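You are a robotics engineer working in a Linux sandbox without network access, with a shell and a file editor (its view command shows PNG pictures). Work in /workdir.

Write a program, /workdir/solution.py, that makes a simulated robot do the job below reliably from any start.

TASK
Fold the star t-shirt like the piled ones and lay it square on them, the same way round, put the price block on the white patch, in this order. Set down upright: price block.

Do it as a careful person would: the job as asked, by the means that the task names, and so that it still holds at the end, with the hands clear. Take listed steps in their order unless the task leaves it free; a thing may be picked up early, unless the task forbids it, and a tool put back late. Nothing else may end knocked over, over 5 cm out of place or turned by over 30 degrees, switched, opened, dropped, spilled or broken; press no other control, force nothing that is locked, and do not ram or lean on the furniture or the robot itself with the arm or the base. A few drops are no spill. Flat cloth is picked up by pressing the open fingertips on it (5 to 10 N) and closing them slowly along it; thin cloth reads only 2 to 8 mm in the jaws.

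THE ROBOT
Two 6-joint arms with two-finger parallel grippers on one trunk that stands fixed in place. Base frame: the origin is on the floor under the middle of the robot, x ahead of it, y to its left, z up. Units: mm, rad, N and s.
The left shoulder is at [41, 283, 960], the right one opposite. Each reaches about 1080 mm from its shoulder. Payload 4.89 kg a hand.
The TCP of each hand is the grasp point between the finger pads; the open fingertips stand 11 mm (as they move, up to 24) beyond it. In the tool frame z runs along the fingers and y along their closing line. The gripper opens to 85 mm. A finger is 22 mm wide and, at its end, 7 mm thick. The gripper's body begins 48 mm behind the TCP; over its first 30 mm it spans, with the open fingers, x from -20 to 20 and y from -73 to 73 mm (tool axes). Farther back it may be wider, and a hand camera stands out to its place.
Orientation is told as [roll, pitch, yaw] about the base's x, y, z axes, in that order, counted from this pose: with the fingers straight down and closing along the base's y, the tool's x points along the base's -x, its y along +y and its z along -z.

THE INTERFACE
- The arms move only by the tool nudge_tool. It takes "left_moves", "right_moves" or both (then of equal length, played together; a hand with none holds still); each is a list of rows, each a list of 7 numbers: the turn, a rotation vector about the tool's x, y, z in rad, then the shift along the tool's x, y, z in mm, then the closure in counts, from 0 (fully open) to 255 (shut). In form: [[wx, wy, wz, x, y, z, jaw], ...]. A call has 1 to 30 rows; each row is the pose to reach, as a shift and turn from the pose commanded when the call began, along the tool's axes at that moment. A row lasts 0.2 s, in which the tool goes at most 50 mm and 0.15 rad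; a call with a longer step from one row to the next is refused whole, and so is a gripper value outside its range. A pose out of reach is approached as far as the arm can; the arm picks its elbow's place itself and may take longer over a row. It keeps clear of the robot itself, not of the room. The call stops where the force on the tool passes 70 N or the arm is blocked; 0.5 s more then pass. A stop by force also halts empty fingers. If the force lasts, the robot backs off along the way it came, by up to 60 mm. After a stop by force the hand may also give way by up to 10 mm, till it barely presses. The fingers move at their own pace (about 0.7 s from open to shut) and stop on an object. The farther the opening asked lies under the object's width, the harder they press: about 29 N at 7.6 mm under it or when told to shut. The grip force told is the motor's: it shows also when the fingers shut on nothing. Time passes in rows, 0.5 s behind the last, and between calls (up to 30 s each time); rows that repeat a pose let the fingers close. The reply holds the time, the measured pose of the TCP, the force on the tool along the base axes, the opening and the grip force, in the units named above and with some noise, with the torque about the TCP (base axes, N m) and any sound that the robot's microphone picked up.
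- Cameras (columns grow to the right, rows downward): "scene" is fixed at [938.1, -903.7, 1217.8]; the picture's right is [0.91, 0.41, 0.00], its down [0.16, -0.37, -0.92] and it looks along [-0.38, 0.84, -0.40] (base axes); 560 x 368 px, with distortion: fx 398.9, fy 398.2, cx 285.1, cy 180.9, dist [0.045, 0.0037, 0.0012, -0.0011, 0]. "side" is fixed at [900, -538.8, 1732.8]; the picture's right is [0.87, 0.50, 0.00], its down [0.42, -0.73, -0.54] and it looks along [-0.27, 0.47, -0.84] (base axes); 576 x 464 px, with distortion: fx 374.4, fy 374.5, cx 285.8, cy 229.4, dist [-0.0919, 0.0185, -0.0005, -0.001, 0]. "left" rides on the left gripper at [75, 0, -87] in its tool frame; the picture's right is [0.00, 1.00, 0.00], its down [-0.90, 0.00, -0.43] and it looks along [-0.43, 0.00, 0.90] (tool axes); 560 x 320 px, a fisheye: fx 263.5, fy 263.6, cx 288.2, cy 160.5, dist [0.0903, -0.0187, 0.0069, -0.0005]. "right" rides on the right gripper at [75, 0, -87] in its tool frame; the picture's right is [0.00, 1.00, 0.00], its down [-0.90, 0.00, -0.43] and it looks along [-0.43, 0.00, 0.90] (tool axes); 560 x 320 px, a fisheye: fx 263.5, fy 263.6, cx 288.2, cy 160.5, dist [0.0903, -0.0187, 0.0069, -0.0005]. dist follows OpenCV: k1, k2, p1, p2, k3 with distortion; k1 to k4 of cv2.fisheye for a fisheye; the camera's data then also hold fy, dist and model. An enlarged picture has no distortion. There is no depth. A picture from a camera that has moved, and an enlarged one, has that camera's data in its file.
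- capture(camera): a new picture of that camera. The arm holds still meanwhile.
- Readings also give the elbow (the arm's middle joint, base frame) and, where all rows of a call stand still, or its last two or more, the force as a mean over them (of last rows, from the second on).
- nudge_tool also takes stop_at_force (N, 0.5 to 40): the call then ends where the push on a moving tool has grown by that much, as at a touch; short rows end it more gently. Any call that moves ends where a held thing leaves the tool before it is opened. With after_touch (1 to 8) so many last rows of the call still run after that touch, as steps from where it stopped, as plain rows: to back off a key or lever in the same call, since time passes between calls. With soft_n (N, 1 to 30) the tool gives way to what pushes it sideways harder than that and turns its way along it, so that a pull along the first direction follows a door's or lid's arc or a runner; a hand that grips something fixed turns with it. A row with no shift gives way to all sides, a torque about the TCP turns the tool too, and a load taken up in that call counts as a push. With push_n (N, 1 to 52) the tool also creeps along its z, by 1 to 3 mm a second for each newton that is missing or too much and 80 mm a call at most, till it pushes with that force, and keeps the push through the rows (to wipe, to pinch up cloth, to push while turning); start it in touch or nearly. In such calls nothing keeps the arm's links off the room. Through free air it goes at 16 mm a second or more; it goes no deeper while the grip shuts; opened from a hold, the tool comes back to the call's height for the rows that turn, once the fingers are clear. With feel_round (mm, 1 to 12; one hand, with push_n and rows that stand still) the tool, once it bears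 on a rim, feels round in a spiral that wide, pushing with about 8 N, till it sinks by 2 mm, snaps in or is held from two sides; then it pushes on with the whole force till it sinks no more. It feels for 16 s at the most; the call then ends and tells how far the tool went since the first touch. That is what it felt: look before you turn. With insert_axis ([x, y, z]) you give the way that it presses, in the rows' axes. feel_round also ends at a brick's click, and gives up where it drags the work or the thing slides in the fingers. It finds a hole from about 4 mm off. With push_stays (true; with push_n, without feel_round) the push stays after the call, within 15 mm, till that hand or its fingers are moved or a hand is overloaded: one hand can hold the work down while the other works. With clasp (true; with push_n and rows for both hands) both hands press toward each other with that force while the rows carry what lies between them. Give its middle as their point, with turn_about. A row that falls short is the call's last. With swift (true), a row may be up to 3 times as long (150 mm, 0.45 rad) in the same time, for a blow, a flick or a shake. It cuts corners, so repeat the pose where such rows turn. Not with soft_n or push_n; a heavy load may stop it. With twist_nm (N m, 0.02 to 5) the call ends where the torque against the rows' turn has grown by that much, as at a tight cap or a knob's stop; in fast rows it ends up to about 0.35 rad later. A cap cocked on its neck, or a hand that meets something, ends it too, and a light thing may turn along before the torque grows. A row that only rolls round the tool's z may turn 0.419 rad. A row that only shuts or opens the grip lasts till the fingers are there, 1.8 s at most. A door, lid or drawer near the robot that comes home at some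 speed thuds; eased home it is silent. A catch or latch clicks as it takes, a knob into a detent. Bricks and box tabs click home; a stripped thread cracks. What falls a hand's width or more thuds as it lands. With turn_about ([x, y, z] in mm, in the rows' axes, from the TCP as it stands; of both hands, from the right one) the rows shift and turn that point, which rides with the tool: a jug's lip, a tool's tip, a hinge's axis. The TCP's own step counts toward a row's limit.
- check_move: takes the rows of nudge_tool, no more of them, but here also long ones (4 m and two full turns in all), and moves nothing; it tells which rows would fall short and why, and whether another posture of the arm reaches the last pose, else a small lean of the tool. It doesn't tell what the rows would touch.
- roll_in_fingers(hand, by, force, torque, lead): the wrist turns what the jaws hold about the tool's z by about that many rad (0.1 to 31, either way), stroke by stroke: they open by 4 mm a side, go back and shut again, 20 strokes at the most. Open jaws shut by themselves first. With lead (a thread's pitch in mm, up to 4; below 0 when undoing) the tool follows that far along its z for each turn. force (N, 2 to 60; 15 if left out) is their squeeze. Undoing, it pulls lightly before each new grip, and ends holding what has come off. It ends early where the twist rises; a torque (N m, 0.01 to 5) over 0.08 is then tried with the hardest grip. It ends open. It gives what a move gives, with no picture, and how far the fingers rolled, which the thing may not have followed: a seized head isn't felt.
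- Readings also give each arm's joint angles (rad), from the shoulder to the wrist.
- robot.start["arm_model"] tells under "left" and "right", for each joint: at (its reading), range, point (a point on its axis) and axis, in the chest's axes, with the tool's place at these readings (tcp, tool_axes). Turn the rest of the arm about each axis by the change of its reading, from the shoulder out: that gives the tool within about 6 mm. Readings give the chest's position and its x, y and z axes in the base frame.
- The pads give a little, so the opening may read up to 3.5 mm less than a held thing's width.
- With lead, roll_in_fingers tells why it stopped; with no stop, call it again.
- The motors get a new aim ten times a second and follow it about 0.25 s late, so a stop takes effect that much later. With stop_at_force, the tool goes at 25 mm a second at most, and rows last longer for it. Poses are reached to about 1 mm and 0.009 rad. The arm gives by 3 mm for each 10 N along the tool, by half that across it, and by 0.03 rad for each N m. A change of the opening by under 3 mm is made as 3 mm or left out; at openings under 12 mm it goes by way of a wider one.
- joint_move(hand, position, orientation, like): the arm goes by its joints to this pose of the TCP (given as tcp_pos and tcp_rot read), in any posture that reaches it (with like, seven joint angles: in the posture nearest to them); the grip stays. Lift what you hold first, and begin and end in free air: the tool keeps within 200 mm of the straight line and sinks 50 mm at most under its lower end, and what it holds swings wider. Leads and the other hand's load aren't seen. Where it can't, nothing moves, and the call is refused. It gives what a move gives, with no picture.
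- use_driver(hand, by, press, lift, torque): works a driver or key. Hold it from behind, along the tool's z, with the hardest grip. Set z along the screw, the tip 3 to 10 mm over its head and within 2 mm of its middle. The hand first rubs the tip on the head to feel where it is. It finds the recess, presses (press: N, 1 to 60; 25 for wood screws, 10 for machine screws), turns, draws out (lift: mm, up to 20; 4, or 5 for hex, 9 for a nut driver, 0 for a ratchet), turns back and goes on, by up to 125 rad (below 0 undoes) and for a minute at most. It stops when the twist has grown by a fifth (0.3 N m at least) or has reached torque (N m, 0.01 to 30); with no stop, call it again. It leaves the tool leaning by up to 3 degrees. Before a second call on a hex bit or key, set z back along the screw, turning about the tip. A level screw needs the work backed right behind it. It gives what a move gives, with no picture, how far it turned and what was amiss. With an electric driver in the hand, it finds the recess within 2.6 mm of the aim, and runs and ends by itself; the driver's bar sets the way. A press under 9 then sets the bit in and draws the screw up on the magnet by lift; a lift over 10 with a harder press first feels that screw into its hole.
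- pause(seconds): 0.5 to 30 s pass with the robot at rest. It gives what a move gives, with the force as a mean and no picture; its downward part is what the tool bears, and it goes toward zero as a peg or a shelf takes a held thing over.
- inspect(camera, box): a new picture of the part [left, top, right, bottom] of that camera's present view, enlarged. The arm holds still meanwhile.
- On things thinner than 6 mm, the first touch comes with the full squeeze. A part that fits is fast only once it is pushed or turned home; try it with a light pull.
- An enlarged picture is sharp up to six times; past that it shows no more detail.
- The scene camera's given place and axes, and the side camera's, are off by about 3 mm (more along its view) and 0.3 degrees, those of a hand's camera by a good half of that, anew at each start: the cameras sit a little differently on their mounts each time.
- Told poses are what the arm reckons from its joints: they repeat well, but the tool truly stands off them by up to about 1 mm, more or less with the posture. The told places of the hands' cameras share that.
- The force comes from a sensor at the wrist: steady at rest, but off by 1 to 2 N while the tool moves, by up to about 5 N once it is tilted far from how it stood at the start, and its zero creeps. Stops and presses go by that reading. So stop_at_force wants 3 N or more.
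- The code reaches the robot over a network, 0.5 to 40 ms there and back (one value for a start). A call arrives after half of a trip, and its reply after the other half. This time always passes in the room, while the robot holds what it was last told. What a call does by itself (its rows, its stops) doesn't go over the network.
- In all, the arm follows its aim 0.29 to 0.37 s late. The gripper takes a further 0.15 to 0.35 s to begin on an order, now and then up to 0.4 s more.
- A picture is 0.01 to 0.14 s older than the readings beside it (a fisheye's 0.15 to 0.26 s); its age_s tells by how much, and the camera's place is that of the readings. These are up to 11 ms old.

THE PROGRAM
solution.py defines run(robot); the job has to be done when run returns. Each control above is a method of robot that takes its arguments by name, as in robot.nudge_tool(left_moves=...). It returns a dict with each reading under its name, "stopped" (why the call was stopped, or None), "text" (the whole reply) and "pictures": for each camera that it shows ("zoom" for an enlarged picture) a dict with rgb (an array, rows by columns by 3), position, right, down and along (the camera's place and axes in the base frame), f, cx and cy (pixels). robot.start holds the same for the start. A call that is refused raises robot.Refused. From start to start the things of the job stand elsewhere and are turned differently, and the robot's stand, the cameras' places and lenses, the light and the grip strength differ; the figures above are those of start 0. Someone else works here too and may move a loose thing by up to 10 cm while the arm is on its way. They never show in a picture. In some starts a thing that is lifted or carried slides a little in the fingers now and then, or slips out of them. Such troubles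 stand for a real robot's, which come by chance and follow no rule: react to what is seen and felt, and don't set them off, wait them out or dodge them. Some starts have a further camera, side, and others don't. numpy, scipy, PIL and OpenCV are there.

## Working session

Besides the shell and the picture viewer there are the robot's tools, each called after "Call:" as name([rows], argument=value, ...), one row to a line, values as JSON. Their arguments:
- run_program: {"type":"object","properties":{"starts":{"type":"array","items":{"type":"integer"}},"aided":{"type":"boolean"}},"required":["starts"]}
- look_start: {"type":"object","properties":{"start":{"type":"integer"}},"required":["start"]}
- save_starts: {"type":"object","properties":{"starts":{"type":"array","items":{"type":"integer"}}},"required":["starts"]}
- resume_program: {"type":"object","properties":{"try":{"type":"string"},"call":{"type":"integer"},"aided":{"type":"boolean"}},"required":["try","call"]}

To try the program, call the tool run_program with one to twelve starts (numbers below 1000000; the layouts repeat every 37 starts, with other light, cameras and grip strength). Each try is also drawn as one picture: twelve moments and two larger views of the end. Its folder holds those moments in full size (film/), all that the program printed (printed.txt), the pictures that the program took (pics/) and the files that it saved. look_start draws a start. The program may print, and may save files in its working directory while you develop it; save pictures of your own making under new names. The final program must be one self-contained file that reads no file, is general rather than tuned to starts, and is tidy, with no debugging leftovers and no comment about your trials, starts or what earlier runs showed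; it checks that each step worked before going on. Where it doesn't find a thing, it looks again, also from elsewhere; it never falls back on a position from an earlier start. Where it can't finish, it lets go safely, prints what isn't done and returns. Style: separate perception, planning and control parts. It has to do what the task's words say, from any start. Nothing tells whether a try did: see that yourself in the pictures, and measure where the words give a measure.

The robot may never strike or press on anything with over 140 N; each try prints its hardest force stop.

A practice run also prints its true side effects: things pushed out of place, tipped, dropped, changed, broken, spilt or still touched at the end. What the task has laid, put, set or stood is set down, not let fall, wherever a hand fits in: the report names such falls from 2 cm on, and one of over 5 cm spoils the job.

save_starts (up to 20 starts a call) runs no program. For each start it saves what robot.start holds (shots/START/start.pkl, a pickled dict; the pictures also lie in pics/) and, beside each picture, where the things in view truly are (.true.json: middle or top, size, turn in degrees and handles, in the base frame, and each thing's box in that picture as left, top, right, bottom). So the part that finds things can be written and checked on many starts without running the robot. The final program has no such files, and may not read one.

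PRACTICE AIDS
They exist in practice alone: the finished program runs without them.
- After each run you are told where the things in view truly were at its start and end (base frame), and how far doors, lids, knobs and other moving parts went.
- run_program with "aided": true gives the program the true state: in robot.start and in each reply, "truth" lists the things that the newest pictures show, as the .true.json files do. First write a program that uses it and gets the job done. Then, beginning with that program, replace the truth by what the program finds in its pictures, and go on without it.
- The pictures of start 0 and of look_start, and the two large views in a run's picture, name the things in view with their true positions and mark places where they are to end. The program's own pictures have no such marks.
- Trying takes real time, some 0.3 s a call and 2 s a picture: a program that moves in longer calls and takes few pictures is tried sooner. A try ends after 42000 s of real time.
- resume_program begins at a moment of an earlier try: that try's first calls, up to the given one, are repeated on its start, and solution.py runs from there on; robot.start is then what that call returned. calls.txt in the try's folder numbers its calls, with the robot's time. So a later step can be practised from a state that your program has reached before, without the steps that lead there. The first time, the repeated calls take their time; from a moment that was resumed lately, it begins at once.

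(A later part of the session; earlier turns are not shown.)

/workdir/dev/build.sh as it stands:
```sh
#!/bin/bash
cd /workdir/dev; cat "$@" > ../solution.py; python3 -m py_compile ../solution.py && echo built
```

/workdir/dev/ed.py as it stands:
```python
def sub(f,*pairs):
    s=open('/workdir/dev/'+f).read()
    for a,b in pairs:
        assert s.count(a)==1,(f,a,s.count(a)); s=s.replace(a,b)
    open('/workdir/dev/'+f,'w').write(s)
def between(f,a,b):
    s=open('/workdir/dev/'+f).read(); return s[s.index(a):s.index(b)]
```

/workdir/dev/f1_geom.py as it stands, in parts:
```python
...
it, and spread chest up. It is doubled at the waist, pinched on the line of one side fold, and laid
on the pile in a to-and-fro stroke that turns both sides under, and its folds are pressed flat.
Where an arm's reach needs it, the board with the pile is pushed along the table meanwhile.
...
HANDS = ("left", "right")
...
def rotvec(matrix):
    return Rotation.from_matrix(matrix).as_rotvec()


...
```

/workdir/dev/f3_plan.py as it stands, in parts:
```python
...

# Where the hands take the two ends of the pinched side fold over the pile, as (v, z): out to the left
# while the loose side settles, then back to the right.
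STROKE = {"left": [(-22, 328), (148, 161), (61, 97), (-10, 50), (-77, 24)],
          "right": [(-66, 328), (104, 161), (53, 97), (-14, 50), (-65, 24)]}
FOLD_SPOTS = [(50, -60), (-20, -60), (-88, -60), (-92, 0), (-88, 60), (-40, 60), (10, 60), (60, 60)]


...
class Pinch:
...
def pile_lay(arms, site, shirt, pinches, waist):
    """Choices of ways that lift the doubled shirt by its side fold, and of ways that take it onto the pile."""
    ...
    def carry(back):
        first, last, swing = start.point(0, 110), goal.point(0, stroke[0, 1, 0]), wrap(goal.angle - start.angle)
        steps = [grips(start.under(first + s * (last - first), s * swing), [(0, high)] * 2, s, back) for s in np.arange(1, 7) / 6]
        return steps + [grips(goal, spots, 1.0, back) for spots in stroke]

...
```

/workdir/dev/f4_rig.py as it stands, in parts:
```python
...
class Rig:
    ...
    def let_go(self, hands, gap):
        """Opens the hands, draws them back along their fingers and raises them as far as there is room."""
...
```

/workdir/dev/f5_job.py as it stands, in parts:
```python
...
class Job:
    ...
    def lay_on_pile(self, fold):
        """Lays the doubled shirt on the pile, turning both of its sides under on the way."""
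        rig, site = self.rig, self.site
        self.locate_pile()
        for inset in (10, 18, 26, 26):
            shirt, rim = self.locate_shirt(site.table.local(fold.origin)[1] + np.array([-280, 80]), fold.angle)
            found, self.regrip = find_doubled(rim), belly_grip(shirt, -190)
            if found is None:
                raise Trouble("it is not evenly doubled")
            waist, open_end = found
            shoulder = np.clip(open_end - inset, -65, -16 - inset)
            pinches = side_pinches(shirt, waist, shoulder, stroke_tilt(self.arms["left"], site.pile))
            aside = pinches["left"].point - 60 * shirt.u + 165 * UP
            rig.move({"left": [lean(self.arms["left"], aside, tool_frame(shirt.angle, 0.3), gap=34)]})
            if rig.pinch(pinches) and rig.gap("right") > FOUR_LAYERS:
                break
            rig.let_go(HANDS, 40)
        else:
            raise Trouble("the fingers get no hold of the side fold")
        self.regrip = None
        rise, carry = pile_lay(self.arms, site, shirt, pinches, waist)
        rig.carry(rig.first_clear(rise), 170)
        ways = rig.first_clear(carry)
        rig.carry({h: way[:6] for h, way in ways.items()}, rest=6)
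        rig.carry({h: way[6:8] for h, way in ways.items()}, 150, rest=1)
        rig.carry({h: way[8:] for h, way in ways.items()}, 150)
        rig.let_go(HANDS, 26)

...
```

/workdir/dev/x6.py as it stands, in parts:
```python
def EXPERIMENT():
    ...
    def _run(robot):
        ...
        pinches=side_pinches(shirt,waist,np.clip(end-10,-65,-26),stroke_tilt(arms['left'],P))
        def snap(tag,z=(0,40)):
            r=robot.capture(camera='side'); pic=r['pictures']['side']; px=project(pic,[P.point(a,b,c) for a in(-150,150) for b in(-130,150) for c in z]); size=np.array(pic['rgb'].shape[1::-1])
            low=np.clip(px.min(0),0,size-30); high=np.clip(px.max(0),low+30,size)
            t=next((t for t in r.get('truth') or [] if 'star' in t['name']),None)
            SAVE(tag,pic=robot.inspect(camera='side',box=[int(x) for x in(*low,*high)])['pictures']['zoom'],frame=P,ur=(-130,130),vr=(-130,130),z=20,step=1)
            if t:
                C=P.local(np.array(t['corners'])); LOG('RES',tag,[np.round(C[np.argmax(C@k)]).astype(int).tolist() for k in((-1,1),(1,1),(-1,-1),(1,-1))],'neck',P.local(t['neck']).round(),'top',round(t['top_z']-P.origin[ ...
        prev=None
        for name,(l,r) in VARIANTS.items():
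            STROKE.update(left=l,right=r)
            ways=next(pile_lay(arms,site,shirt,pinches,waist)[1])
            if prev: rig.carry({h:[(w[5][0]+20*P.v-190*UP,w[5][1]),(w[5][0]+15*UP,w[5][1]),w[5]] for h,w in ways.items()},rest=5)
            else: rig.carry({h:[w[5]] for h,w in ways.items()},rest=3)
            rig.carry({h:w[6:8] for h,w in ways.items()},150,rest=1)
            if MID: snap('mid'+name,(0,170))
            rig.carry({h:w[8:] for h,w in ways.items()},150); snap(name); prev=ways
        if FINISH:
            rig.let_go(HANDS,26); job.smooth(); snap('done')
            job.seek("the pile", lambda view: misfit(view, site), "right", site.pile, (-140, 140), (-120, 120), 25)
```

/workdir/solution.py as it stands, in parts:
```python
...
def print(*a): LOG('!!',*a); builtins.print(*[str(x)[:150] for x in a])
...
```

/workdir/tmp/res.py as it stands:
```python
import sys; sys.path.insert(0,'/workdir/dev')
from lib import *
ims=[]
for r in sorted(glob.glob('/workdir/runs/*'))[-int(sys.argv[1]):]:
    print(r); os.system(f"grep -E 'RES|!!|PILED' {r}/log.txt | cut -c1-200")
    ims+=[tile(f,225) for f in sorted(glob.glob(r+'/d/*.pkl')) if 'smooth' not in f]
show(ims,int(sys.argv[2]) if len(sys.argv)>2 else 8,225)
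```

```bash
cd /workdir/dev; python3 - <<'E'
from ed import *
sub('x6.py',("ways=next(pile_lay(arms,site,shirt,pinches,waist)[1])","ways=min(pile_lay(arms,site,shirt,pinches,waist)[1],key=lambda w:sum(np.linalg.norm(rotvec(w[h][5][1].T@R0[h])) for h in HANDS))"),("prev=None\n","prev=None; R0={h:rig.aim[h][1] for h in HANDS}\n"))
E
cat > v.py <<'E'
RUN='032'; MID=False; FINISH=False
def V(a,b,z=150,a0=-22,b0=-66,m=(135,125)): return ([(a0,328),(a,z),(80,m[0]),(-10,75),(-75,24)],[(b0,328),(b,z),(65,m[1]),(-15,75),(-65,24)])
NOW=([(-22,328),(148,161),(61,97),(-10,50),(-77,24)],[(-66,328),(104,161),(53,97),(-14,50),(-65,24)])
VARIANTS={'a175':V(175,115,165),'b175':V(175,115,165),'now':NOW,'155':V(155,105,160),'180hi':V(180,135,172),'190':V(190,145)}
E
./build.sh f1_geom.py f2_see.py f3_plan.py f4_rig.py f5_job.py z_dev.py x3.py x6.py v.py
```

```text
built
```

Call:
resume_program(try="032_start3635", call=111, aided=true)

```text
start 3635: the program ran to its end; ended at 234 s after 30 calls; force stops 0; side effects: fair tee is still touched; picture: runs/045_start3635/film.png
truly, at the start (base frame, mm): blue star t-shirt middle [674.0, 296.0, 778.0], its own corners (two of the hem, then the upper outer ends) [[607.0, 311.0, 746.0], [662.0, 299.0, 745.0], [681.0, 199.0, 745.0], [634.0, 389.0, 749.0]], the middle of its top edge [760.0, 273.0, 745.0], 21% lying open; price block middle [586.0, -537.0, 755.0], turned 58.0 degrees; white patch top [558.0, -324.0, 748.0], turned -92.0 degrees; white tub middle [667.0, 295.0, 780.0], turned -103.0 degrees; folded blue t-shirt middle [730.0, -335.0, 779.0], turned -91.0 degrees; black stall board middle [695.0, -329.0, 744.0], turned -92.0 degrees; folded blue t-shirt middle [740.0, -332.0, 758.0], turned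 -93.0 degrees
truly, at the end (base frame, mm): blue star t-shirt middle [720.0, -329.0, 802.0], its own corners (two of the hem, then the upper outer ends) [[808.0, -315.0, 791.0], [829.0, -402.0, 791.0], [739.0, -302.0, 801.0], [751.0, -360.0, 791.0]], the middle of its top edge [830.0, -325.0, 795.0], 28% lying open; price block middle [586.0, -537.0, 755.0], turned 58.0 degrees; white patch top [558.0, -324.0, 748.0], turned -92.0 degrees; folded blue t-shirt middle [730.0, -335.0, 779.0], turned -91.0 degrees; black stall board middle [695.0, -329.0, 744.0], turned -92.0 degrees; folded blue t-shirt middle [740.0, -333.0, 758.0], turned -93.0 degrees; grey tub middle [999.0, -420.0, 780.0], turned -90.0 degrees; tea towel middle [1004.0, -437.0, 767.0], its own corners [[980.0, -397.0, 745.0], [1091.0, -402.0, 751.0], [1111.0, -463.0, 824.0], [920.0, -551.0, 752.0]], 23% lying open; purple dotty washi roll middle [669.0, -728.0, 747.0], turned -48.0 degrees; teal dotty washi roll middle [749.0, -728.0, 747.0], turned -122.0 degrees; keeper bar middle [839.0, -753.0, 745.0], turned -90.0 degrees; green dotty washi roll middle [669.0, -807.0, 747.0], turned -159.0 degrees; orange dotty washi roll middle [749.0, -807.0, 747.0], turned 127.0 degrees
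```

Call:
resume_program(try="032_start3629", call=121, aided=true)

```text
start 3629: the program ran to its end; ended at 254 s after 30 calls; force stops 0; side effects: stall board was pushed out of place; fair tee is still touched; picture: runs/046_start3629/film.png
truly, at the start (base frame, mm): blue star t-shirt middle [885.0, 386.0, 778.0], its own corners (two of the hem, then the upper outer ends) [[817.0, 378.0, 746.0], [873.0, 384.0, 745.0], [924.0, 297.0, 745.0], [817.0, 461.0, 749.0]], the middle of its top edge [974.0, 392.0, 745.0], 20% lying open; price block middle [701.0, -462.0, 755.0], turned 96.0 degrees; white patch top [656.0, -275.0, 748.0], turned -88.0 degrees; folded blue t-shirt middle [828.0, -273.0, 779.0], turned -86.0 degrees; black stall board middle [793.0, -270.0, 744.0], turned -88.0 degrees; folded blue t-shirt middle [840.0, -267.0, 758.0], turned -89.0 degrees; white tub middle [879.0, 382.0, 780.0], turned -83.0 degrees
truly, at the end (base frame, mm): blue star t-shirt middle [818.0, -215.0, 803.0], its own corners (two of the hem, then the upper outer ends) [[897.0, -204.0, 791.0], [911.0, -296.0, 809.0], [840.0, -195.0, 802.0], [865.0, -237.0, 791.0]], the middle of its top edge [929.0, -206.0, 794.0], 28% lying open; price block middle [701.0, -462.0, 755.0], turned 96.0 degrees; white patch top [651.0, -223.0, 748.0], turned -86.0 degrees; folded blue t-shirt middle [823.0, -216.0, 779.0], turned -85.0 degrees; folded blue t-shirt middle [835.0, -208.0, 758.0], turned -87.0 degrees; black stall board middle [788.0, -214.0, 744.0], turned -86.0 degrees; grey tub middle [1099.0, -370.0, 780.0], turned -90.0 degrees; tea towel middle [1104.0, -387.0, 767.0], its own corners [[1080.0, -347.0, 745.0], [1191.0, -352.0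, 751.0], [1211.0, -413.0, 824.0], [1020.0, -501.0, 752.0]], 23% lying open; purple dotty washi roll middle [769.0, -678.0, 747.0], turned -48.0 degrees; teal dotty washi roll middle [849.0, -678.0, 747.0], turned -122.0 degrees; keeper bar middle [939.0, -703.0, 745.0], turned -90.0 degrees
```

```bash
cd /workdir; python3 tmp/res.py 2 6
```

```text
RES a175 [[-113, 72], [97, 92], [-110, -88], [95, -88]] neck [100.0, 7.0] top 44 [[84, 17], [98, -75], [-3, 13], [26, -14]]
RES b175 [[-111, 79], [98, 90], [-110, -88], [95, -87]] neck [100.0, 6.0] top 42 [[80, 13], [100, -71], [10, 26], [21, -25]]
RES now [[-114, 61], [99, 88], [-110, -90], [97, -85]] neck [98.0, 6.0] top 44 [[83, 1], [100, -65], [9, 27], [23, -31]]
RES 155 [[-104, 73], [87, 92], [-110, -88], [96, -86]] neck [99.0, 7.0] top 42 [[81, -8], [101, -68], [8, 28], [22, -34]]
RES 180hi [[-111, 81], [100, 95], [-110, -88], [95, -87]] neck [100.0, 5.0] top 45 [[78, 17], [100, -70], [9, 29], [20, -26]]
RES 190 [[-113, 80], [101, 90], [-109, -88], [96, -87]] neck [101.0, 6.0] top 42 [[79, 16], [100, -71], [10, 29], [22, -29]]
RES a175 [[-106, 52], [112, 77], [-110, -75], [113, -60]] neck [108.0, 1.0] top 58 [[87, -9], [80, -86], [-1, -18], [43, -16]]
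RES b175 [[-105, 53], [96, 97], [-111, -74], [113, -60]] neck [107.0, 2.0] top 47 [[89, -2], [81, -87], [6, 2], [47, -23]]
RES now [[-102, 61], [109, 84], [-111, -77], [114, -60]] neck [106.0, 2.0] top 46 [[84, -11], [80, -88], [22, 18], [46, -29]]
RES 155 [[-98, 75], [100, 94], [-110, -75], [125, -50]] neck [109.0, -0.0] top 47 [[77, -16], [80, -88], [20, 19], [44, -29]]
RES 180hi [[-97, 87], [94, 106], [-110, -75], [125, -50]] neck [110.0, -0.0] top 46 [[81, 12], [81, -88], [21, 18], [39, -21]]
RES 190 [[-97, 84], [96, 102], [-110, -75], [115, -59]] neck [110.0, -0.0] top 46 [[78, 5], [82, -88], [22, 20], [43, -24]]
/workdir/runs/045_start3635
/workdir/runs/046_start3629
```

View /workdir/tmp/s.jpg

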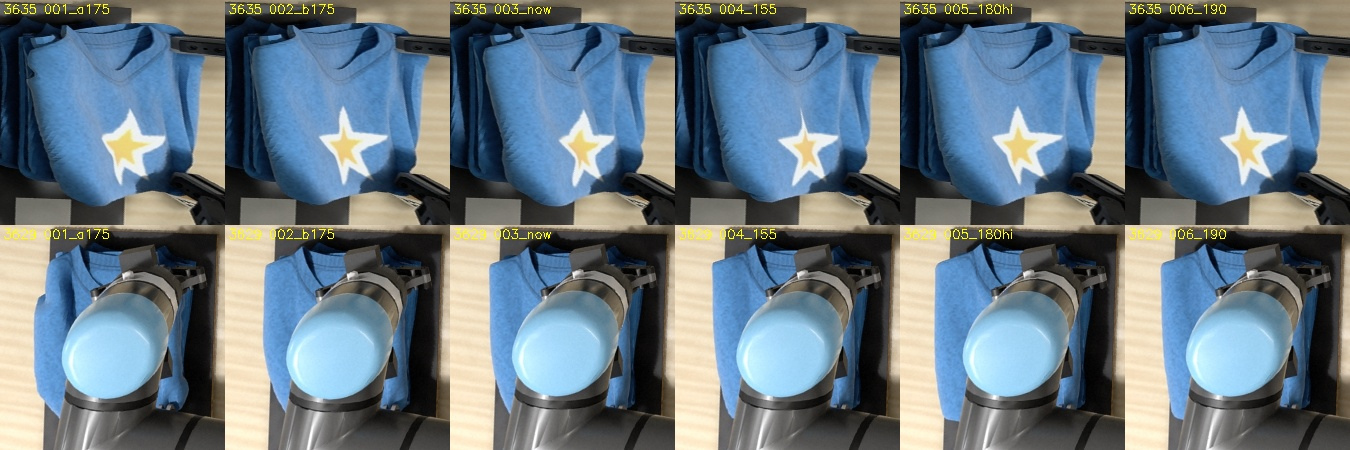

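```bash
cd /workdir; ls -d runs/04*; cat dev/v.py | tail -1; diff dev/old10/f3_plan.py dev/f3_plan.py | head -20; diff dev/old10/f5_job.py dev/f5_job.py
```

```text
runs/040_start3628
runs/041_start3628
runs/042_start3628
runs/043_start3628
runs/044_start3635
runs/045_start3635
runs/046_start3629
VARIANTS={'a175':V(175,115,165),'b175':V(175,115,165),'now':NOW,'155':V(155,105,160),'180hi':V(180,135,172),'190':V(190,145)}
269c269
<     half = (dist(left.point, right.point) + 5) / 2
---
>     span = dist(left.point, right.point) + 6
276a277
>         half = np.sqrt(span**2 - dist(*spots)**2) / 2
```

```bash
cd /workdir/dev; python3 - <<'E'
from ed import *
sub('f3_plan.py',(between('f3_plan.py','# Where the hands take the two ends','FOLD_SPOTS = '),
'''# Where the hands take the two ends of the pinched side fold over the pile, as (v, z): out to the left
# while the loose side settles, then back to the right. Repeating this takes the pleats out of that side.
STROKE = {"left": [(-22, 328), (180, 158), (80, 135), (-10, 75), (-76, 24)],
          "right": [(-66, 328), (130, 158), (65, 125), (-15, 75), (-66, 24)]}
STROKES = 3
'''))
sub('f5_job.py',(between('f5_job.py','''        rig.carry({h: way[:6] for h, way in ways.items()}, rest=6)''','''        rig.let_go(HANDS, 26)'''),
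'''        approach, above, out, back = ({h: ways[h][a:b] for h in HANDS} for a, b in ((0, 5), (5, 6), (6, 8), (8, 11)))
        rig.carry(approach)
        for _ in range(STROKES):
            rig.carry(above, rest=5)
            rig.carry(out, 150, rest=1)
            rig.carry(back, 150)
'''))
E
cat > v.py <<'E'
RUN='032'; MID=False; FINISH=True
VARIANTS={k:(STROKE['left'],STROKE['right']) for k in 'abc'}
E
./build.sh f1_geom.py f2_see.py f3_plan.py f4_rig.py f5_job.py z_dev.py x3.py x6.py v.py
```

```text
built
```

Call:
resume_program(try="032_start3629", call=121, aided=true)

```text
start 3629: the program ran to its end; ended at 247 s after 32 calls; force stops 0; side effects: stall board was pushed out of place; picture: runs/047_start3629/film.png
truly, at the start (base frame, mm): blue star t-shirt middle [885.0, 386.0, 778.0], its own corners (two of the hem, then the upper outer ends) [[817.0, 378.0, 746.0], [873.0, 384.0, 745.0], [924.0, 297.0, 745.0], [817.0, 461.0, 749.0]], the middle of its top edge [974.0, 392.0, 745.0], 20% lying open; price block middle [701.0, -462.0, 755.0], turned 96.0 degrees; white patch top [656.0, -275.0, 748.0], turned -88.0 degrees; folded blue t-shirt middle [828.0, -273.0, 779.0], turned -86.0 degrees; black stall board middle [793.0, -270.0, 744.0], turned -88.0 degrees; folded blue t-shirt middle [840.0, -267.0, 758.0], turned -89.0 degrees; white tub middle [879.0, 382.0, 780.0], turned -83.0 degrees
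truly, at the end (base frame, mm): blue star t-shirt middle [818.0, -216.0, 800.0], its own corners (two of the hem, then the upper outer ends) [[902.0, -209.0, 791.0], [909.0, -305.0, 787.0], [838.0, -200.0, 800.0], [865.0, -236.0, 792.0]], the middle of its top edge [928.0, -209.0, 794.0], 31% lying open; price block middle [701.0, -462.0, 755.0], turned 96.0 degrees; white patch top [651.0, -223.0, 748.0], turned -86.0 degrees; folded blue t-shirt middle [823.0, -216.0, 779.0], turned -85.0 degrees; folded blue t-shirt middle [835.0, -208.0, 758.0], turned -87.0 degrees; white tub middle [860.0, 537.0, 780.0], turned -90.0 degrees; black stall board middle [788.0, -214.0, 744.0], turned -86.0 degrees
```

Call:
resume_program(try="032_start3635", call=111, aided=true)

```text
start 3635: the program ran to its end; ended at 229 s after 29 calls; force stops 0; side effects: none; picture: runs/048_start3635/film.png
truly, at the start (base frame, mm): blue star t-shirt middle [674.0, 296.0, 778.0], its own corners (two of the hem, then the upper outer ends) [[607.0, 311.0, 746.0], [662.0, 299.0, 745.0], [681.0, 199.0, 745.0], [634.0, 389.0, 749.0]], the middle of its top edge [760.0, 273.0, 745.0], 21% lying open; price block middle [586.0, -537.0, 755.0], turned 58.0 degrees; white patch top [558.0, -324.0, 748.0], turned -92.0 degrees; white tub middle [667.0, 295.0, 780.0], turned -103.0 degrees; folded blue t-shirt middle [730.0, -335.0, 779.0], turned -91.0 degrees; black stall board middle [695.0, -329.0, 744.0], turned -92.0 degrees; folded blue t-shirt middle [740.0, -332.0, 758.0], turned -93.0 degrees
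truly, at the end (base frame, mm): blue star t-shirt middle [720.0, -328.0, 800.0], its own corners (two of the hem, then the upper outer ends) [[806.0, -325.0, 791.0], [830.0, -401.0, 791.0], [740.0, -302.0, 800.0], [751.0, -359.0, 791.0]], the middle of its top edge [829.0, -327.0, 795.0], 30% lying open; price block middle [586.0, -537.0, 755.0], turned 58.0 degrees; white patch top [558.0, -324.0, 748.0], turned -92.0 degrees; folded blue t-shirt middle [730.0, -335.0, 779.0], turned -91.0 degrees; white tub middle [694.0, 488.0, 780.0], turned -90.0 degrees; folded blue t-shirt middle [740.0, -332.0, 758.0], turned -93.0 degrees; black stall board middle [695.0, -329.0, 744.0], turned -92.0 degrees; grey tub middle [999.0, -420.0, 780.0], turned -90.0 degrees; tea towel middle [1004.0, -437.0, 767.0], its own corners [[980.0, -397.0, 745.0], [1091.0, -402.0, 751.0], [1111.0, -463.0, 824.0], [920.0, -551.0, 752.0]], 23% lying open
```

```bash
cd /workdir; python3 tmp/res.py 2 6
```

```text
RES a [[-86, 81], [109, 83], [-110, -76], [114, -60]] neck [108.0, 0.0] top 55 [[82, -1], [80, -86], [2, -20], [43, -13]]
RES b [[-96, 75], [99, 99], [-110, -76], [125, -51]] neck [109.0, -2.0] top 47 [[82, -2], [80, -88], [16, 12], [42, -22]]
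RES c [[-98, 74], [96, 102], [-110, -76], [125, -51]] neck [109.0, -2.0] top 47 [[82, -1], [81, -88], [19, 14], [43, -23]]
RES done [[-97, 80], [100, 103], [-106, -83], [100, -90]] neck [108.0, -3.0] top 36 [[82, 0], [79, -97], [20, 15], [43, -23]]
PILED 24.9 star [5.1, -1.3] -3.38 rim [-107.5, -101.0] [113.8, 101.5]
PILED truth [[-97, 80], [-106, -83], [100, -90], [100, 103]] None top 36.22 neck [108.2, -3.0] own [[82, 0], [79, -97], [20, 15], [43, -23]] pile [([3.0, 1.0], -1), ([16.0, 8.0], -3)]
RES a [[-113, 75], [97, 100], [-111, -88], [96, -88]] neck [100.0, 6.0] top 42 [[84, 26], [99, -70], [0, 14], [25, -14]]
RES b [[-111, 78], [100, 90], [-110, -88], [96, -88]] neck [100.0, 6.0] top 42 [[80, 11], [101, -70], [10, 26], [23, -22]]
RES c [[-112, 84], [101, 87], [-110, -88], [96, -88]] neck [101.0, 5.0] top 42 [[77, 6], [101, -71], [11, 28], [22, -28]]
RES done [[-109, 91], [103, 89], [-103, -93], [94, -102]] neck [100.0, 4.0] top 33 [[77, 6], [101, -70], [11, 29], [22, -28]]
PILED 19.51 star [-0.5, 4.1] -1.01 rim [-116.4, -96.5] [109.4, 104.5]
PILED truth [[-109, 91], [-103, -93], [94, -102], [103, 89]] None top 32.79 neck [100.4, 4.4] own [[77, 6], [101, -70], [11, 29], [22, -28]] pile [([1.0, -4.0], -1), ([11.0, -1.0], -3)]
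/workdir/runs/047_start3629
/workdir/runs/048_start3635
```

View /workdir/tmp/s.jpg

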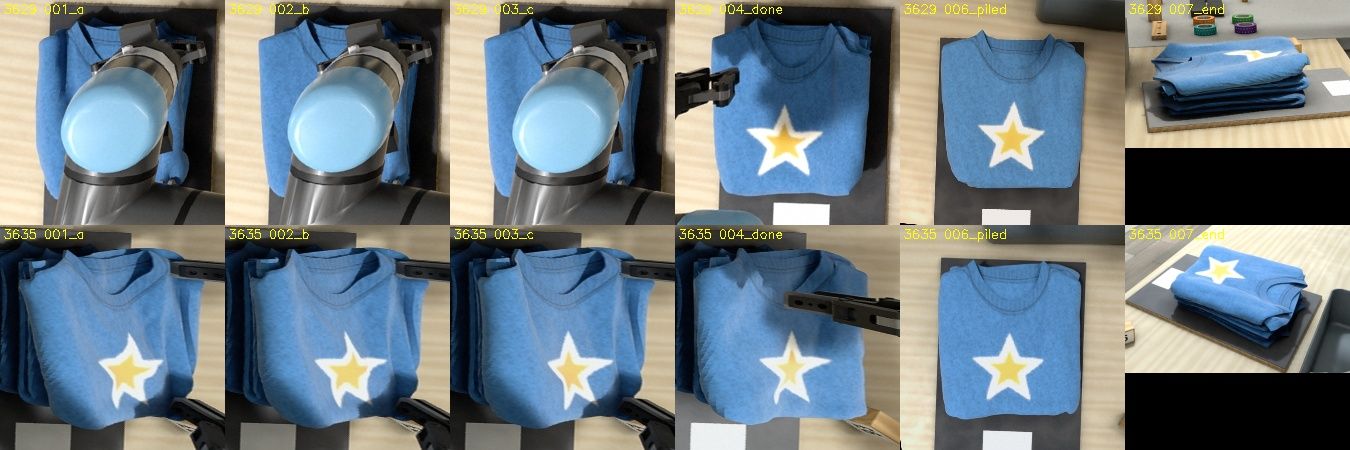

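```bash
cd /workdir/dev; python3 - <<'E'
from ed import *
sub('f3_plan.py',('(180, 158), (80, 135), (-10, 75), (-76, 24)','(178, 156), (80, 135), (-10, 75), (-74, 24)'),
('[(-66, 328), (130, 158), (65, 125), (-15, 75), (-66, 24)]','[(-72, 328), (120, 152), (58, 108), (-14, 60), (-62, 24)]'))
E
./build.sh f1_geom.py f2_see.py f3_plan.py f4_rig.py f5_job.py z_dev.py x3.py x6.py v.py
```

```text
built
```

Call:
resume_program(try="032_start3629", call=121, aided=true)

```text
start 3629: the program ran to its end; ended at 247 s after 32 calls; force stops 0; side effects: stall board was pushed out of place; picture: runs/049_start3629/film.png
truly, at the start (base frame, mm): blue star t-shirt middle [885.0, 386.0, 778.0], its own corners (two of the hem, then the upper outer ends) [[817.0, 378.0, 746.0], [873.0, 384.0, 745.0], [924.0, 297.0, 745.0], [817.0, 461.0, 749.0]], the middle of its top edge [974.0, 392.0, 745.0], 20% lying open; price block middle [701.0, -462.0, 755.0], turned 96.0 degrees; white patch top [656.0, -275.0, 748.0], turned -88.0 degrees; folded blue t-shirt middle [828.0, -273.0, 779.0], turned -86.0 degrees; black stall board middle [793.0, -270.0, 744.0], turned -88.0 degrees; folded blue t-shirt middle [840.0, -267.0, 758.0], turned -89.0 degrees; white tub middle [879.0, 382.0, 780.0], turned -83.0 degrees
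truly, at the end (base frame, mm): blue star t-shirt middle [817.0, -215.0, 800.0], its own corners (two of the hem, then the upper outer ends) [[897.0, -218.0, 791.0], [909.0, -296.0, 792.0], [839.0, -192.0, 800.0], [861.0, -242.0, 791.0]], the middle of its top edge [927.0, -205.0, 793.0], 30% lying open; price block middle [701.0, -462.0, 755.0], turned 96.0 degrees; white patch top [651.0, -223.0, 748.0], turned -86.0 degrees; folded blue t-shirt middle [823.0, -216.0, 779.0], turned -85.0 degrees; folded blue t-shirt middle [835.0, -208.0, 758.0], turned -87.0 degrees; white tub middle [860.0, 537.0, 780.0], turned -90.0 degrees; black stall board middle [788.0, -214.0, 744.0], turned -86.0 degrees
```

Call:
resume_program(try="032_start3628", call=110, aided=true)

```text
start 3628: the program ran to its end; ended at 227 s after 29 calls; force stops 0; side effects: none; picture: runs/050_start3628/film.png
truly, at the start (base frame, mm): blue star t-shirt middle [855.0, 419.0, 778.0], its own corners (two of the hem, then the upper outer ends) [[791.0, 395.0, 746.0], [843.0, 414.0, 745.0], [914.0, 341.0, 745.0], [771.0, 475.0, 749.0]], the middle of its top edge [940.0, 446.0, 745.0], 21% lying open; price block middle [712.0, -428.0, 755.0], turned 123.0 degrees; white patch top [654.0, -197.0, 748.0], turned -92.0 degrees; folded blue t-shirt middle [826.0, -209.0, 779.0], turned -91.0 degrees; black stall board middle [792.0, -203.0, 744.0], turned -92.0 degrees; folded blue t-shirt middle [836.0, -207.0, 758.0], turned -94.0 degrees
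truly, at the end (base frame, mm): blue star t-shirt middle [822.0, -202.0, 803.0], its own corners (two of the hem, then the upper outer ends) [[906.0, -233.0, 791.0], [903.0, -266.0, 791.0], [856.0, -175.0, 810.0], [856.0, -215.0, 791.0]], the middle of its top edge [936.0, -198.0, 793.0], 28% lying open; price block middle [712.0, -428.0, 755.0], turned 123.0 degrees; white patch top [654.0, -197.0, 748.0], turned -92.0 degrees; folded blue t-shirt middle [826.0, -209.0, 779.0], turned -91.0 degrees; folded blue t-shirt middle [836.0, -207.0, 758.0], turned -94.0 degrees; white tub middle [848.0, 586.0, 780.0], turned -89.0 degrees; black stall board middle [792.0, -203.0, 744.0], turned -92.0 degrees
```

```bash
cd /workdir; python3 tmp/res.py 2 6
```

```text
RES a [[-99, 64], [108, 86], [-110, -73], [114, -57]] neck [107.0, 5.0] top 51 [[81, -8], [79, -84], [-5, -17], [39, -22]]
RES b [[-102, 62], [93, 104], [-110, -73], [114, -56]] neck [108.0, 5.0] top 48 [[80, -8], [81, -84], [10, 19], [39, -26]]
RES c [[-96, 79], [112, 85], [-110, -73], [125, -46]] neck [109.0, 3.0] top 47 [[76, -9], [81, -84], [20, 23], [38, -29]]
RES done [[-99, 83], [100, 102], [-107, -80], [100, -85]] neck [108.0, 1.0] top 36 [[76, -9], [80, -88], [21, 23], [38, -29]]
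PILED 20.4 star [4.4, 2.0] -4.34 rim [-107.5, -98.0] [113.0, 100.0]
PILED truth [[-99, 83], [-107, -80], [100, -85], [100, 102]] None top 36.22 neck [107.7, 1.1] own [[76, -9], [80, -88], [21, 23], [38, -29]] pile [([3.0, 1.0], -1), ([16.0, 8.0], -3)]
RES a [[-100, 61], [100, 89], [-113, -74], [110, -54]] neck [113.0, 12.0] top 55 [[92, -18], [82, -61], [27, 27], [28, -7]]
RES b [[-92, 72], [104, 87], [-110, -79], [109, -55]] neck [114.0, 11.0] top 54 [[80, -25], [82, -59], [33, 30], [31, -4]]
RES c [[-90, 70], [109, 85], [-109, -79], [110, -55]] neck [115.0, 11.0] top 51 [[85, -24], [83, -60], [35, 32], [35, -7]]
RES done [[-95, 69], [105, 88], [-110, -76], [99, -80]] neck [115.0, 11.0] top 38 [[85, -25], [83, -58], [35, 33], [35, -7]]
PILED 17.01 star [-2.2, -0.2] -3.27 rim [-113.5, -93.5] [114.5, 103.0]
PILED truth [[-110, -76], [99, -80], [105, 88], [-95, 69]] None top 37.9 neck [114.8, 10.6] own [[85, -25], [83, -58], [35, 33], [35, -7]] pile [([5.0, -1.0], 0), ([15.0, 1.0], -3)]
/workdir/runs/049_start3629
/workdir/runs/050_start3628
```

View /workdir/tmp/s.jpg

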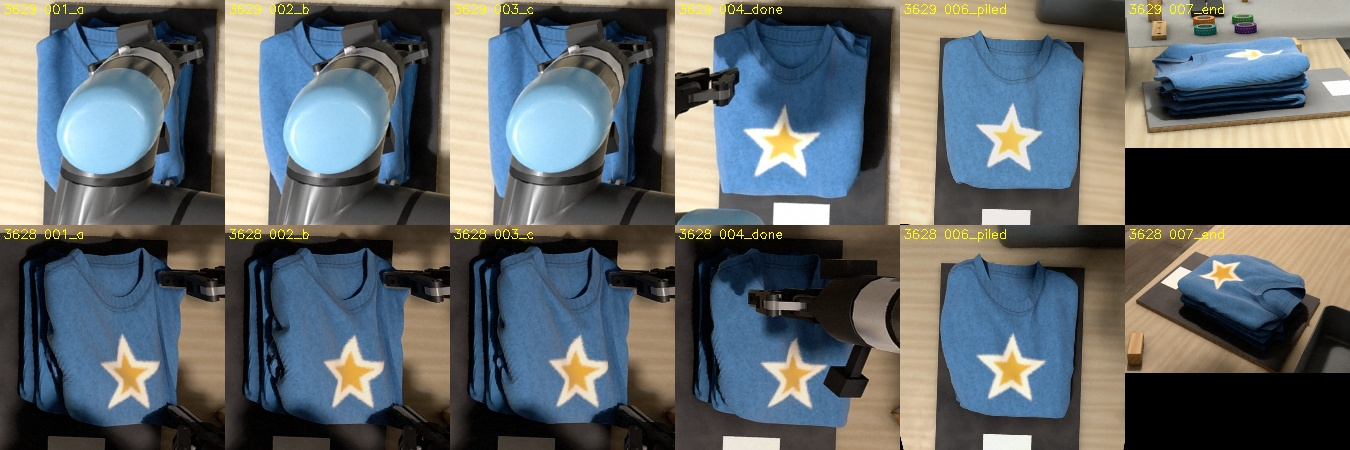

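```bash
cd /workdir/dev; python3 - <<'E'
from ed import *
sub('f3_plan.py',('(120, 152), (58, 108), (-14, 60)','(123, 152), (61, 114), (-15, 65)'))
sub('f1_geom.py',('in a to-and-fro stroke that turns both sides under','in to-and-fro strokes that turn both sides under'))
E
./build.sh f1_geom.py f2_see.py f3_plan.py f4_rig.py f5_job.py z_dev.py; cd ..; (python3 dev/fake2.py $(seq 0 18) > tmp/fa.txt 2>&1 & python3 dev/fake2.py $(seq 19 36) > tmp/fb.txt 2>&1; wait); cat tmp/fa.txt tmp/fb.txt | sed -E "s/cpu [0-9]+ //; s/\"\{'right': [0-9.]+\}\", //; s/'(left|right)': //g; s/[\"']//g; s/ 76.0//g" | cut -c1-210
```

```text
built
0 t 223.0 bad 0 [] [{0.0, 0.0}, fold [186.0, 440.0] 0.0, {0.45, 0.25}, {0.45, 0.3}] [] 
1 t 262.6 bad 1 [(194.4, near, 13)] [{0.4, 0.2}, fold [186.0, 520.0] 0.0, push 130 0.2 r, {0.63, 0.45}, {0.81, 0.39}, push -130 0.0 r] [] 
2 t 223.5 bad 0 [] [{0.0, 0.0}, fold [186.0, 440.0] 0.0, {0.4, 0.25}, {0.4, 0.3}] [] 
3 t 245.7 bad 0 [] [{0.0, 0.0}, fold [186.0, 440.0] 0.0, push 60 0.2 r, {0.5, 0.15}, {0.5, 0.3}, push -60 0.2 r] [] 
4 t 246.0 bad 5 [(154.7, near, 13), (163.6, near, 13), (172.5, near, 13)] [{0.05, 0.0}, fold [186.0, 480.0] 0.0, push 80 0.2 r, {0.6, 0.3}, {0.6, 0.3}, push -80 0.2 r] [] 
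5 t 222.2 bad 1 [(161.7, near, 14)] [{0.05, 0.05}, fold [186.0, 440.0] 0.0, {0.6, 0.4}, {0.65, 0.31}] [] 
6 t 222.7 bad 0 [] [{0.0, 0.0}, fold [186.0, 440.0] 0.0, {0.3, 0.1}, {0.3, 0.3}] [] 
7 t 223.0 bad 0 [] [{0.0, 0.1}, fold [186.0, 440.0] 0.0, {0.3, 0.35}, {0.3, 0.3}] [] 
8 t 47.7 bad 0 [] [] [Not done: folding the shirt, as the right arm does not reach enough of the table., Not done: placing the price block, which comes after the shirt.] 
9 t 222.3 bad 3 [(137.2, near, 10), (144.9, near, 10), (153.8, near, 10)] [{0.0, 0.0}, fold [186.0, 440.0] 0.0, {0.6, 0.0}, {0.46, 0.3}] [] 
10 t 220.9 bad 0 [] [{0.0, 0.0}, fold [186.0, 440.0] 0.0, {0.3, 0.1}, {0.3, 0.3}] [] 
11 t 224.5 bad 0 [] [{0.0, 0.0}, fold [186.0, 440.0] 0.0, {0.3, 0.05}, {0.3, 0.3}] [] 
12 t 266.4 bad 1 [(138.2, near, 15)] [push -150 0.2 l, {0.3, 0.48}, fold [186.0, 290.0] 0.0, {0.3, 0.6}, {0.3, 0.3}, push 150 0.2 r] [] 
13 t 219.9 bad 2 [(103.6, near, 13), (160.1, near, 12)] [{0.1, 0.15}, fold [186.0, 440.0] 0.0, {0.55, 0.45}, {0.55, 0.31}] [] 
14 t 264.0 bad 0 [] [{0.42, 0.24}, fold [186.0, 520.0] 0.0, push 130 0.2 r, {0.63, 0.55}, {0.7, 0.43}, push -130 0.2 r] [] 
15 t 249.4 bad 2 [(175.0, near, 5), (177.8, near, 11)] [{0.1, 0.0}, fold [186.0, 440.0] 0.0, push 60 0.2 r, {0.5, 0.3}, {0.5, 0.3}, push -60 0.2 r] [] 
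16 t 223.5 bad 0 [] [{0.0, 0.0}, fold [186.0, 440.0] 0.0, {0.35, 0.1}, {0.35, 0.3}] [] 
17 t 223.9 bad 0 [] [{0.0, 0.05}, fold [186.0, 440.0] 0.0, {0.3, 0.25}, {0.3, 0.3}] [] 
18 t 273.5 bad 0 [] [push -100 0.6 l, {0.42, 0.32}, fold [186.0, 380.0] 0.0, push 80 0.2 r, {0.59, 0.6}, {0.55, 0.47}, push 20 0.2 r] [] 
19 t 222.7 bad 2 [(108.7, near, 14), (111.8, near, 14)] [{0.05, 0.2}, fold [186.0, 440.0] 0.0, {0.4, 0.5}, {0.4, 0.34}] [] 
20 t 243.4 bad 5 [(153.9, near, 11), (162.8, near, 11), (171.7, near, 11)] [{0.1, 0.0}, fold [186.0, 480.0] 0.0, push 80 0.2 r, {0.6, 0.35}, {0.7, 0.31}, push -80 0.2 r] [] 
21 t 263.3 bad 1 [(194.0, near, 4)] [{0.1, 0.0}, fold [186.0, 520.0] 0.0, push 130 0.2 r, {0.6, 0.3}, {0.7, 0.31}, push -130 0.2 r] [] 
22 t 245.0 bad 2 [(105.2, near, 15), (174.2, near, 14)] [{0.1, 0.0}, fold [186.0, 480.0] 0.0, push 80 0.2 r, {0.55, 0.35}, {0.55, 0.31}, push -80 0.2 r] [] 
23 t 225.1 bad 0 [] [{0.0, 0.0}, fold [186.0, 440.0] 0.0, {0.3, 0.05}, {0.3, 0.3}] [] 
24 t 263.0 bad 1 [(194.6, near, -1)] [{0.1, 0.0}, fold [186.0, 480.0] 0.0, push 80 0.2 r, {0.6, 0.35}, {0.65, 0.31}, push -80 0.2 r] [] 
25 t 223.5 bad 0 [] [{0.0, 0.0}, fold [186.0, 440.0] 0.0, {0.6, 0.2}, {0.37, 0.3}] [] 
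26 t 247.3 bad 1 [(175.0, near, 4)] [{0.1, 0.0}, fold [186.0, 440.0] 0.0, push 60 0.2 r, {0.6, 0.3}, {0.6, 0.31}, push -60 0.2 r] [] 
27 t 223.3 bad 0 [] [{0.0, 0.0}, fold [186.0, 440.0] 0.0, {0.55, 0.05}, {0.35, 0.3}] [] 
28 t 227.7 bad 2 [(101.8, near, 10), (109.0, near, 12)] [{0.3, 0.39}, fold [186.0, 440.0] 0.0, {0.3, 0.4}, {0.3, 0.3}] [] 
29 t 243.8 bad 0 [] [{0.39, 0.24}, fold [186.0, 480.0] 0.0, push 100 0.2 r, {0.58, 0.55}, {0.55, 0.43}, push -100 0.65 l] [] 
30 t 264.6 bad 0 [] [{0.0, 0.0}, fold [186.0, 440.0] 0.0, push 60 0.2 r, {0.6, 0.0}, {0.36, 0.3}, push -60 0.2 r] [] 
31 t 221.7 bad 0 [] [{0.0, 0.0}, fold [186.0, 440.0] 0.0, {0.6, 0.0}, {0.37, 0.3}] [] 
32 t 47.1 bad 0 [] [] [Not done: folding the shirt, as the right arm does not reach enough of the table., Not done: placing the price block, which comes after the shirt.] 
33 t 222.7 bad 0 [] [{0.0, 0.0}, fold [186.0, 440.0] 0.0, {0.3, 0.15}, {0.3, 0.3}] [] 
34 t 242.6 bad 0 [] [{0.42, 0.28}, fold [186.0, 480.0] 0.0, push 100 0.2 r, {0.6, 0.6}, {0.55, 0.47}, push -100 0.7 l] [] 
35 t 223.4 bad 0 [] [{0.0, 0.1}, fold [186.0, 440.0] 0.0, {0.3, 0.35}, {0.3, 0.3}] [] 
36 t 260.0 bad 0 [] [{0.39, 0.24}, fold [186.0, 480.0] 0.0, push 100 0.2 r, {0.63, 0.5}, {0.6, 0.43}, push -100 0.7 l] [] 
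```

```bash
cd /workdir/dev; ./build.sh f1_geom.py f2_see.py f3_plan.py f4_rig.py f5_job.py; mkdir -p old11; cp f?_*.py old11/; cd ..; python3 -m pyflakes solution.py 2>&1 | head; awk 'length>130' solution.py | wc -l; python3 -c "
import re;print([int(x) for x in re.findall(r'\d+',open('tmp/starts.txt').read())][24:36])"
```

```text
built
python3.13: No module named pyflakes
0
[702291, 368224, 326840, 80137, 277078, 797794, 877252, 991632, 695608, 909081, 277454, 455948]
```

```bash
cd /workdir; ls runs | tail -15; wc -l solution.py; ls dev; diff <(cat solution.py) <(cat dev/old11/solution.py 2>/dev/null) | head -5
```

```text
037_start730136
037_start90343
038_start3792
038_start3829
040_start3628
041_start3628
042_start3628
043_start3628
044_start3635
045_start3635
046_start3629
047_start3629
048_start3635
049_start3629
050_start3628
1533 solution.py
a1.py
a2.py
a3.py
a4.py
a5.py
a6.py
a7.py
a8.py
base0.py
build.sh
clear.py
d_dev.py
e1.py
e2.py
e3.py
e4.py
e5.py
ed.py
edges.json
f1_geom.py
f2_see.py
f3_plan.py
f4_rig.py
f5_job.py
fake.py
fake2.py
fake_sil.py
grid.py
h.py
h2.py
kin0.py
lib.py
old1
old10
old11
old2
old3
old4
old5
old6
old7
old8
old9
p1_geom.py
p2_cam.py
p3_top.py
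p4_rig.py
p5_hang.py
p6_things.py
sheet.py
sum.sh
tops.py
util.py
v.py
x1.py
x2.py
x3.py
x4.py
x5.py
x6.py
z_dev.py
1,1533d0
< """Folds the star t-shirt onto the pile, then sets the price block on the white patch.
< 
< The tub is slid aside to make room. The shirt is passed from hand to hand by its lowest tips till
< the hands hold two opposite corners, laid down askew, taken by a shoulder and the hem corner below
```

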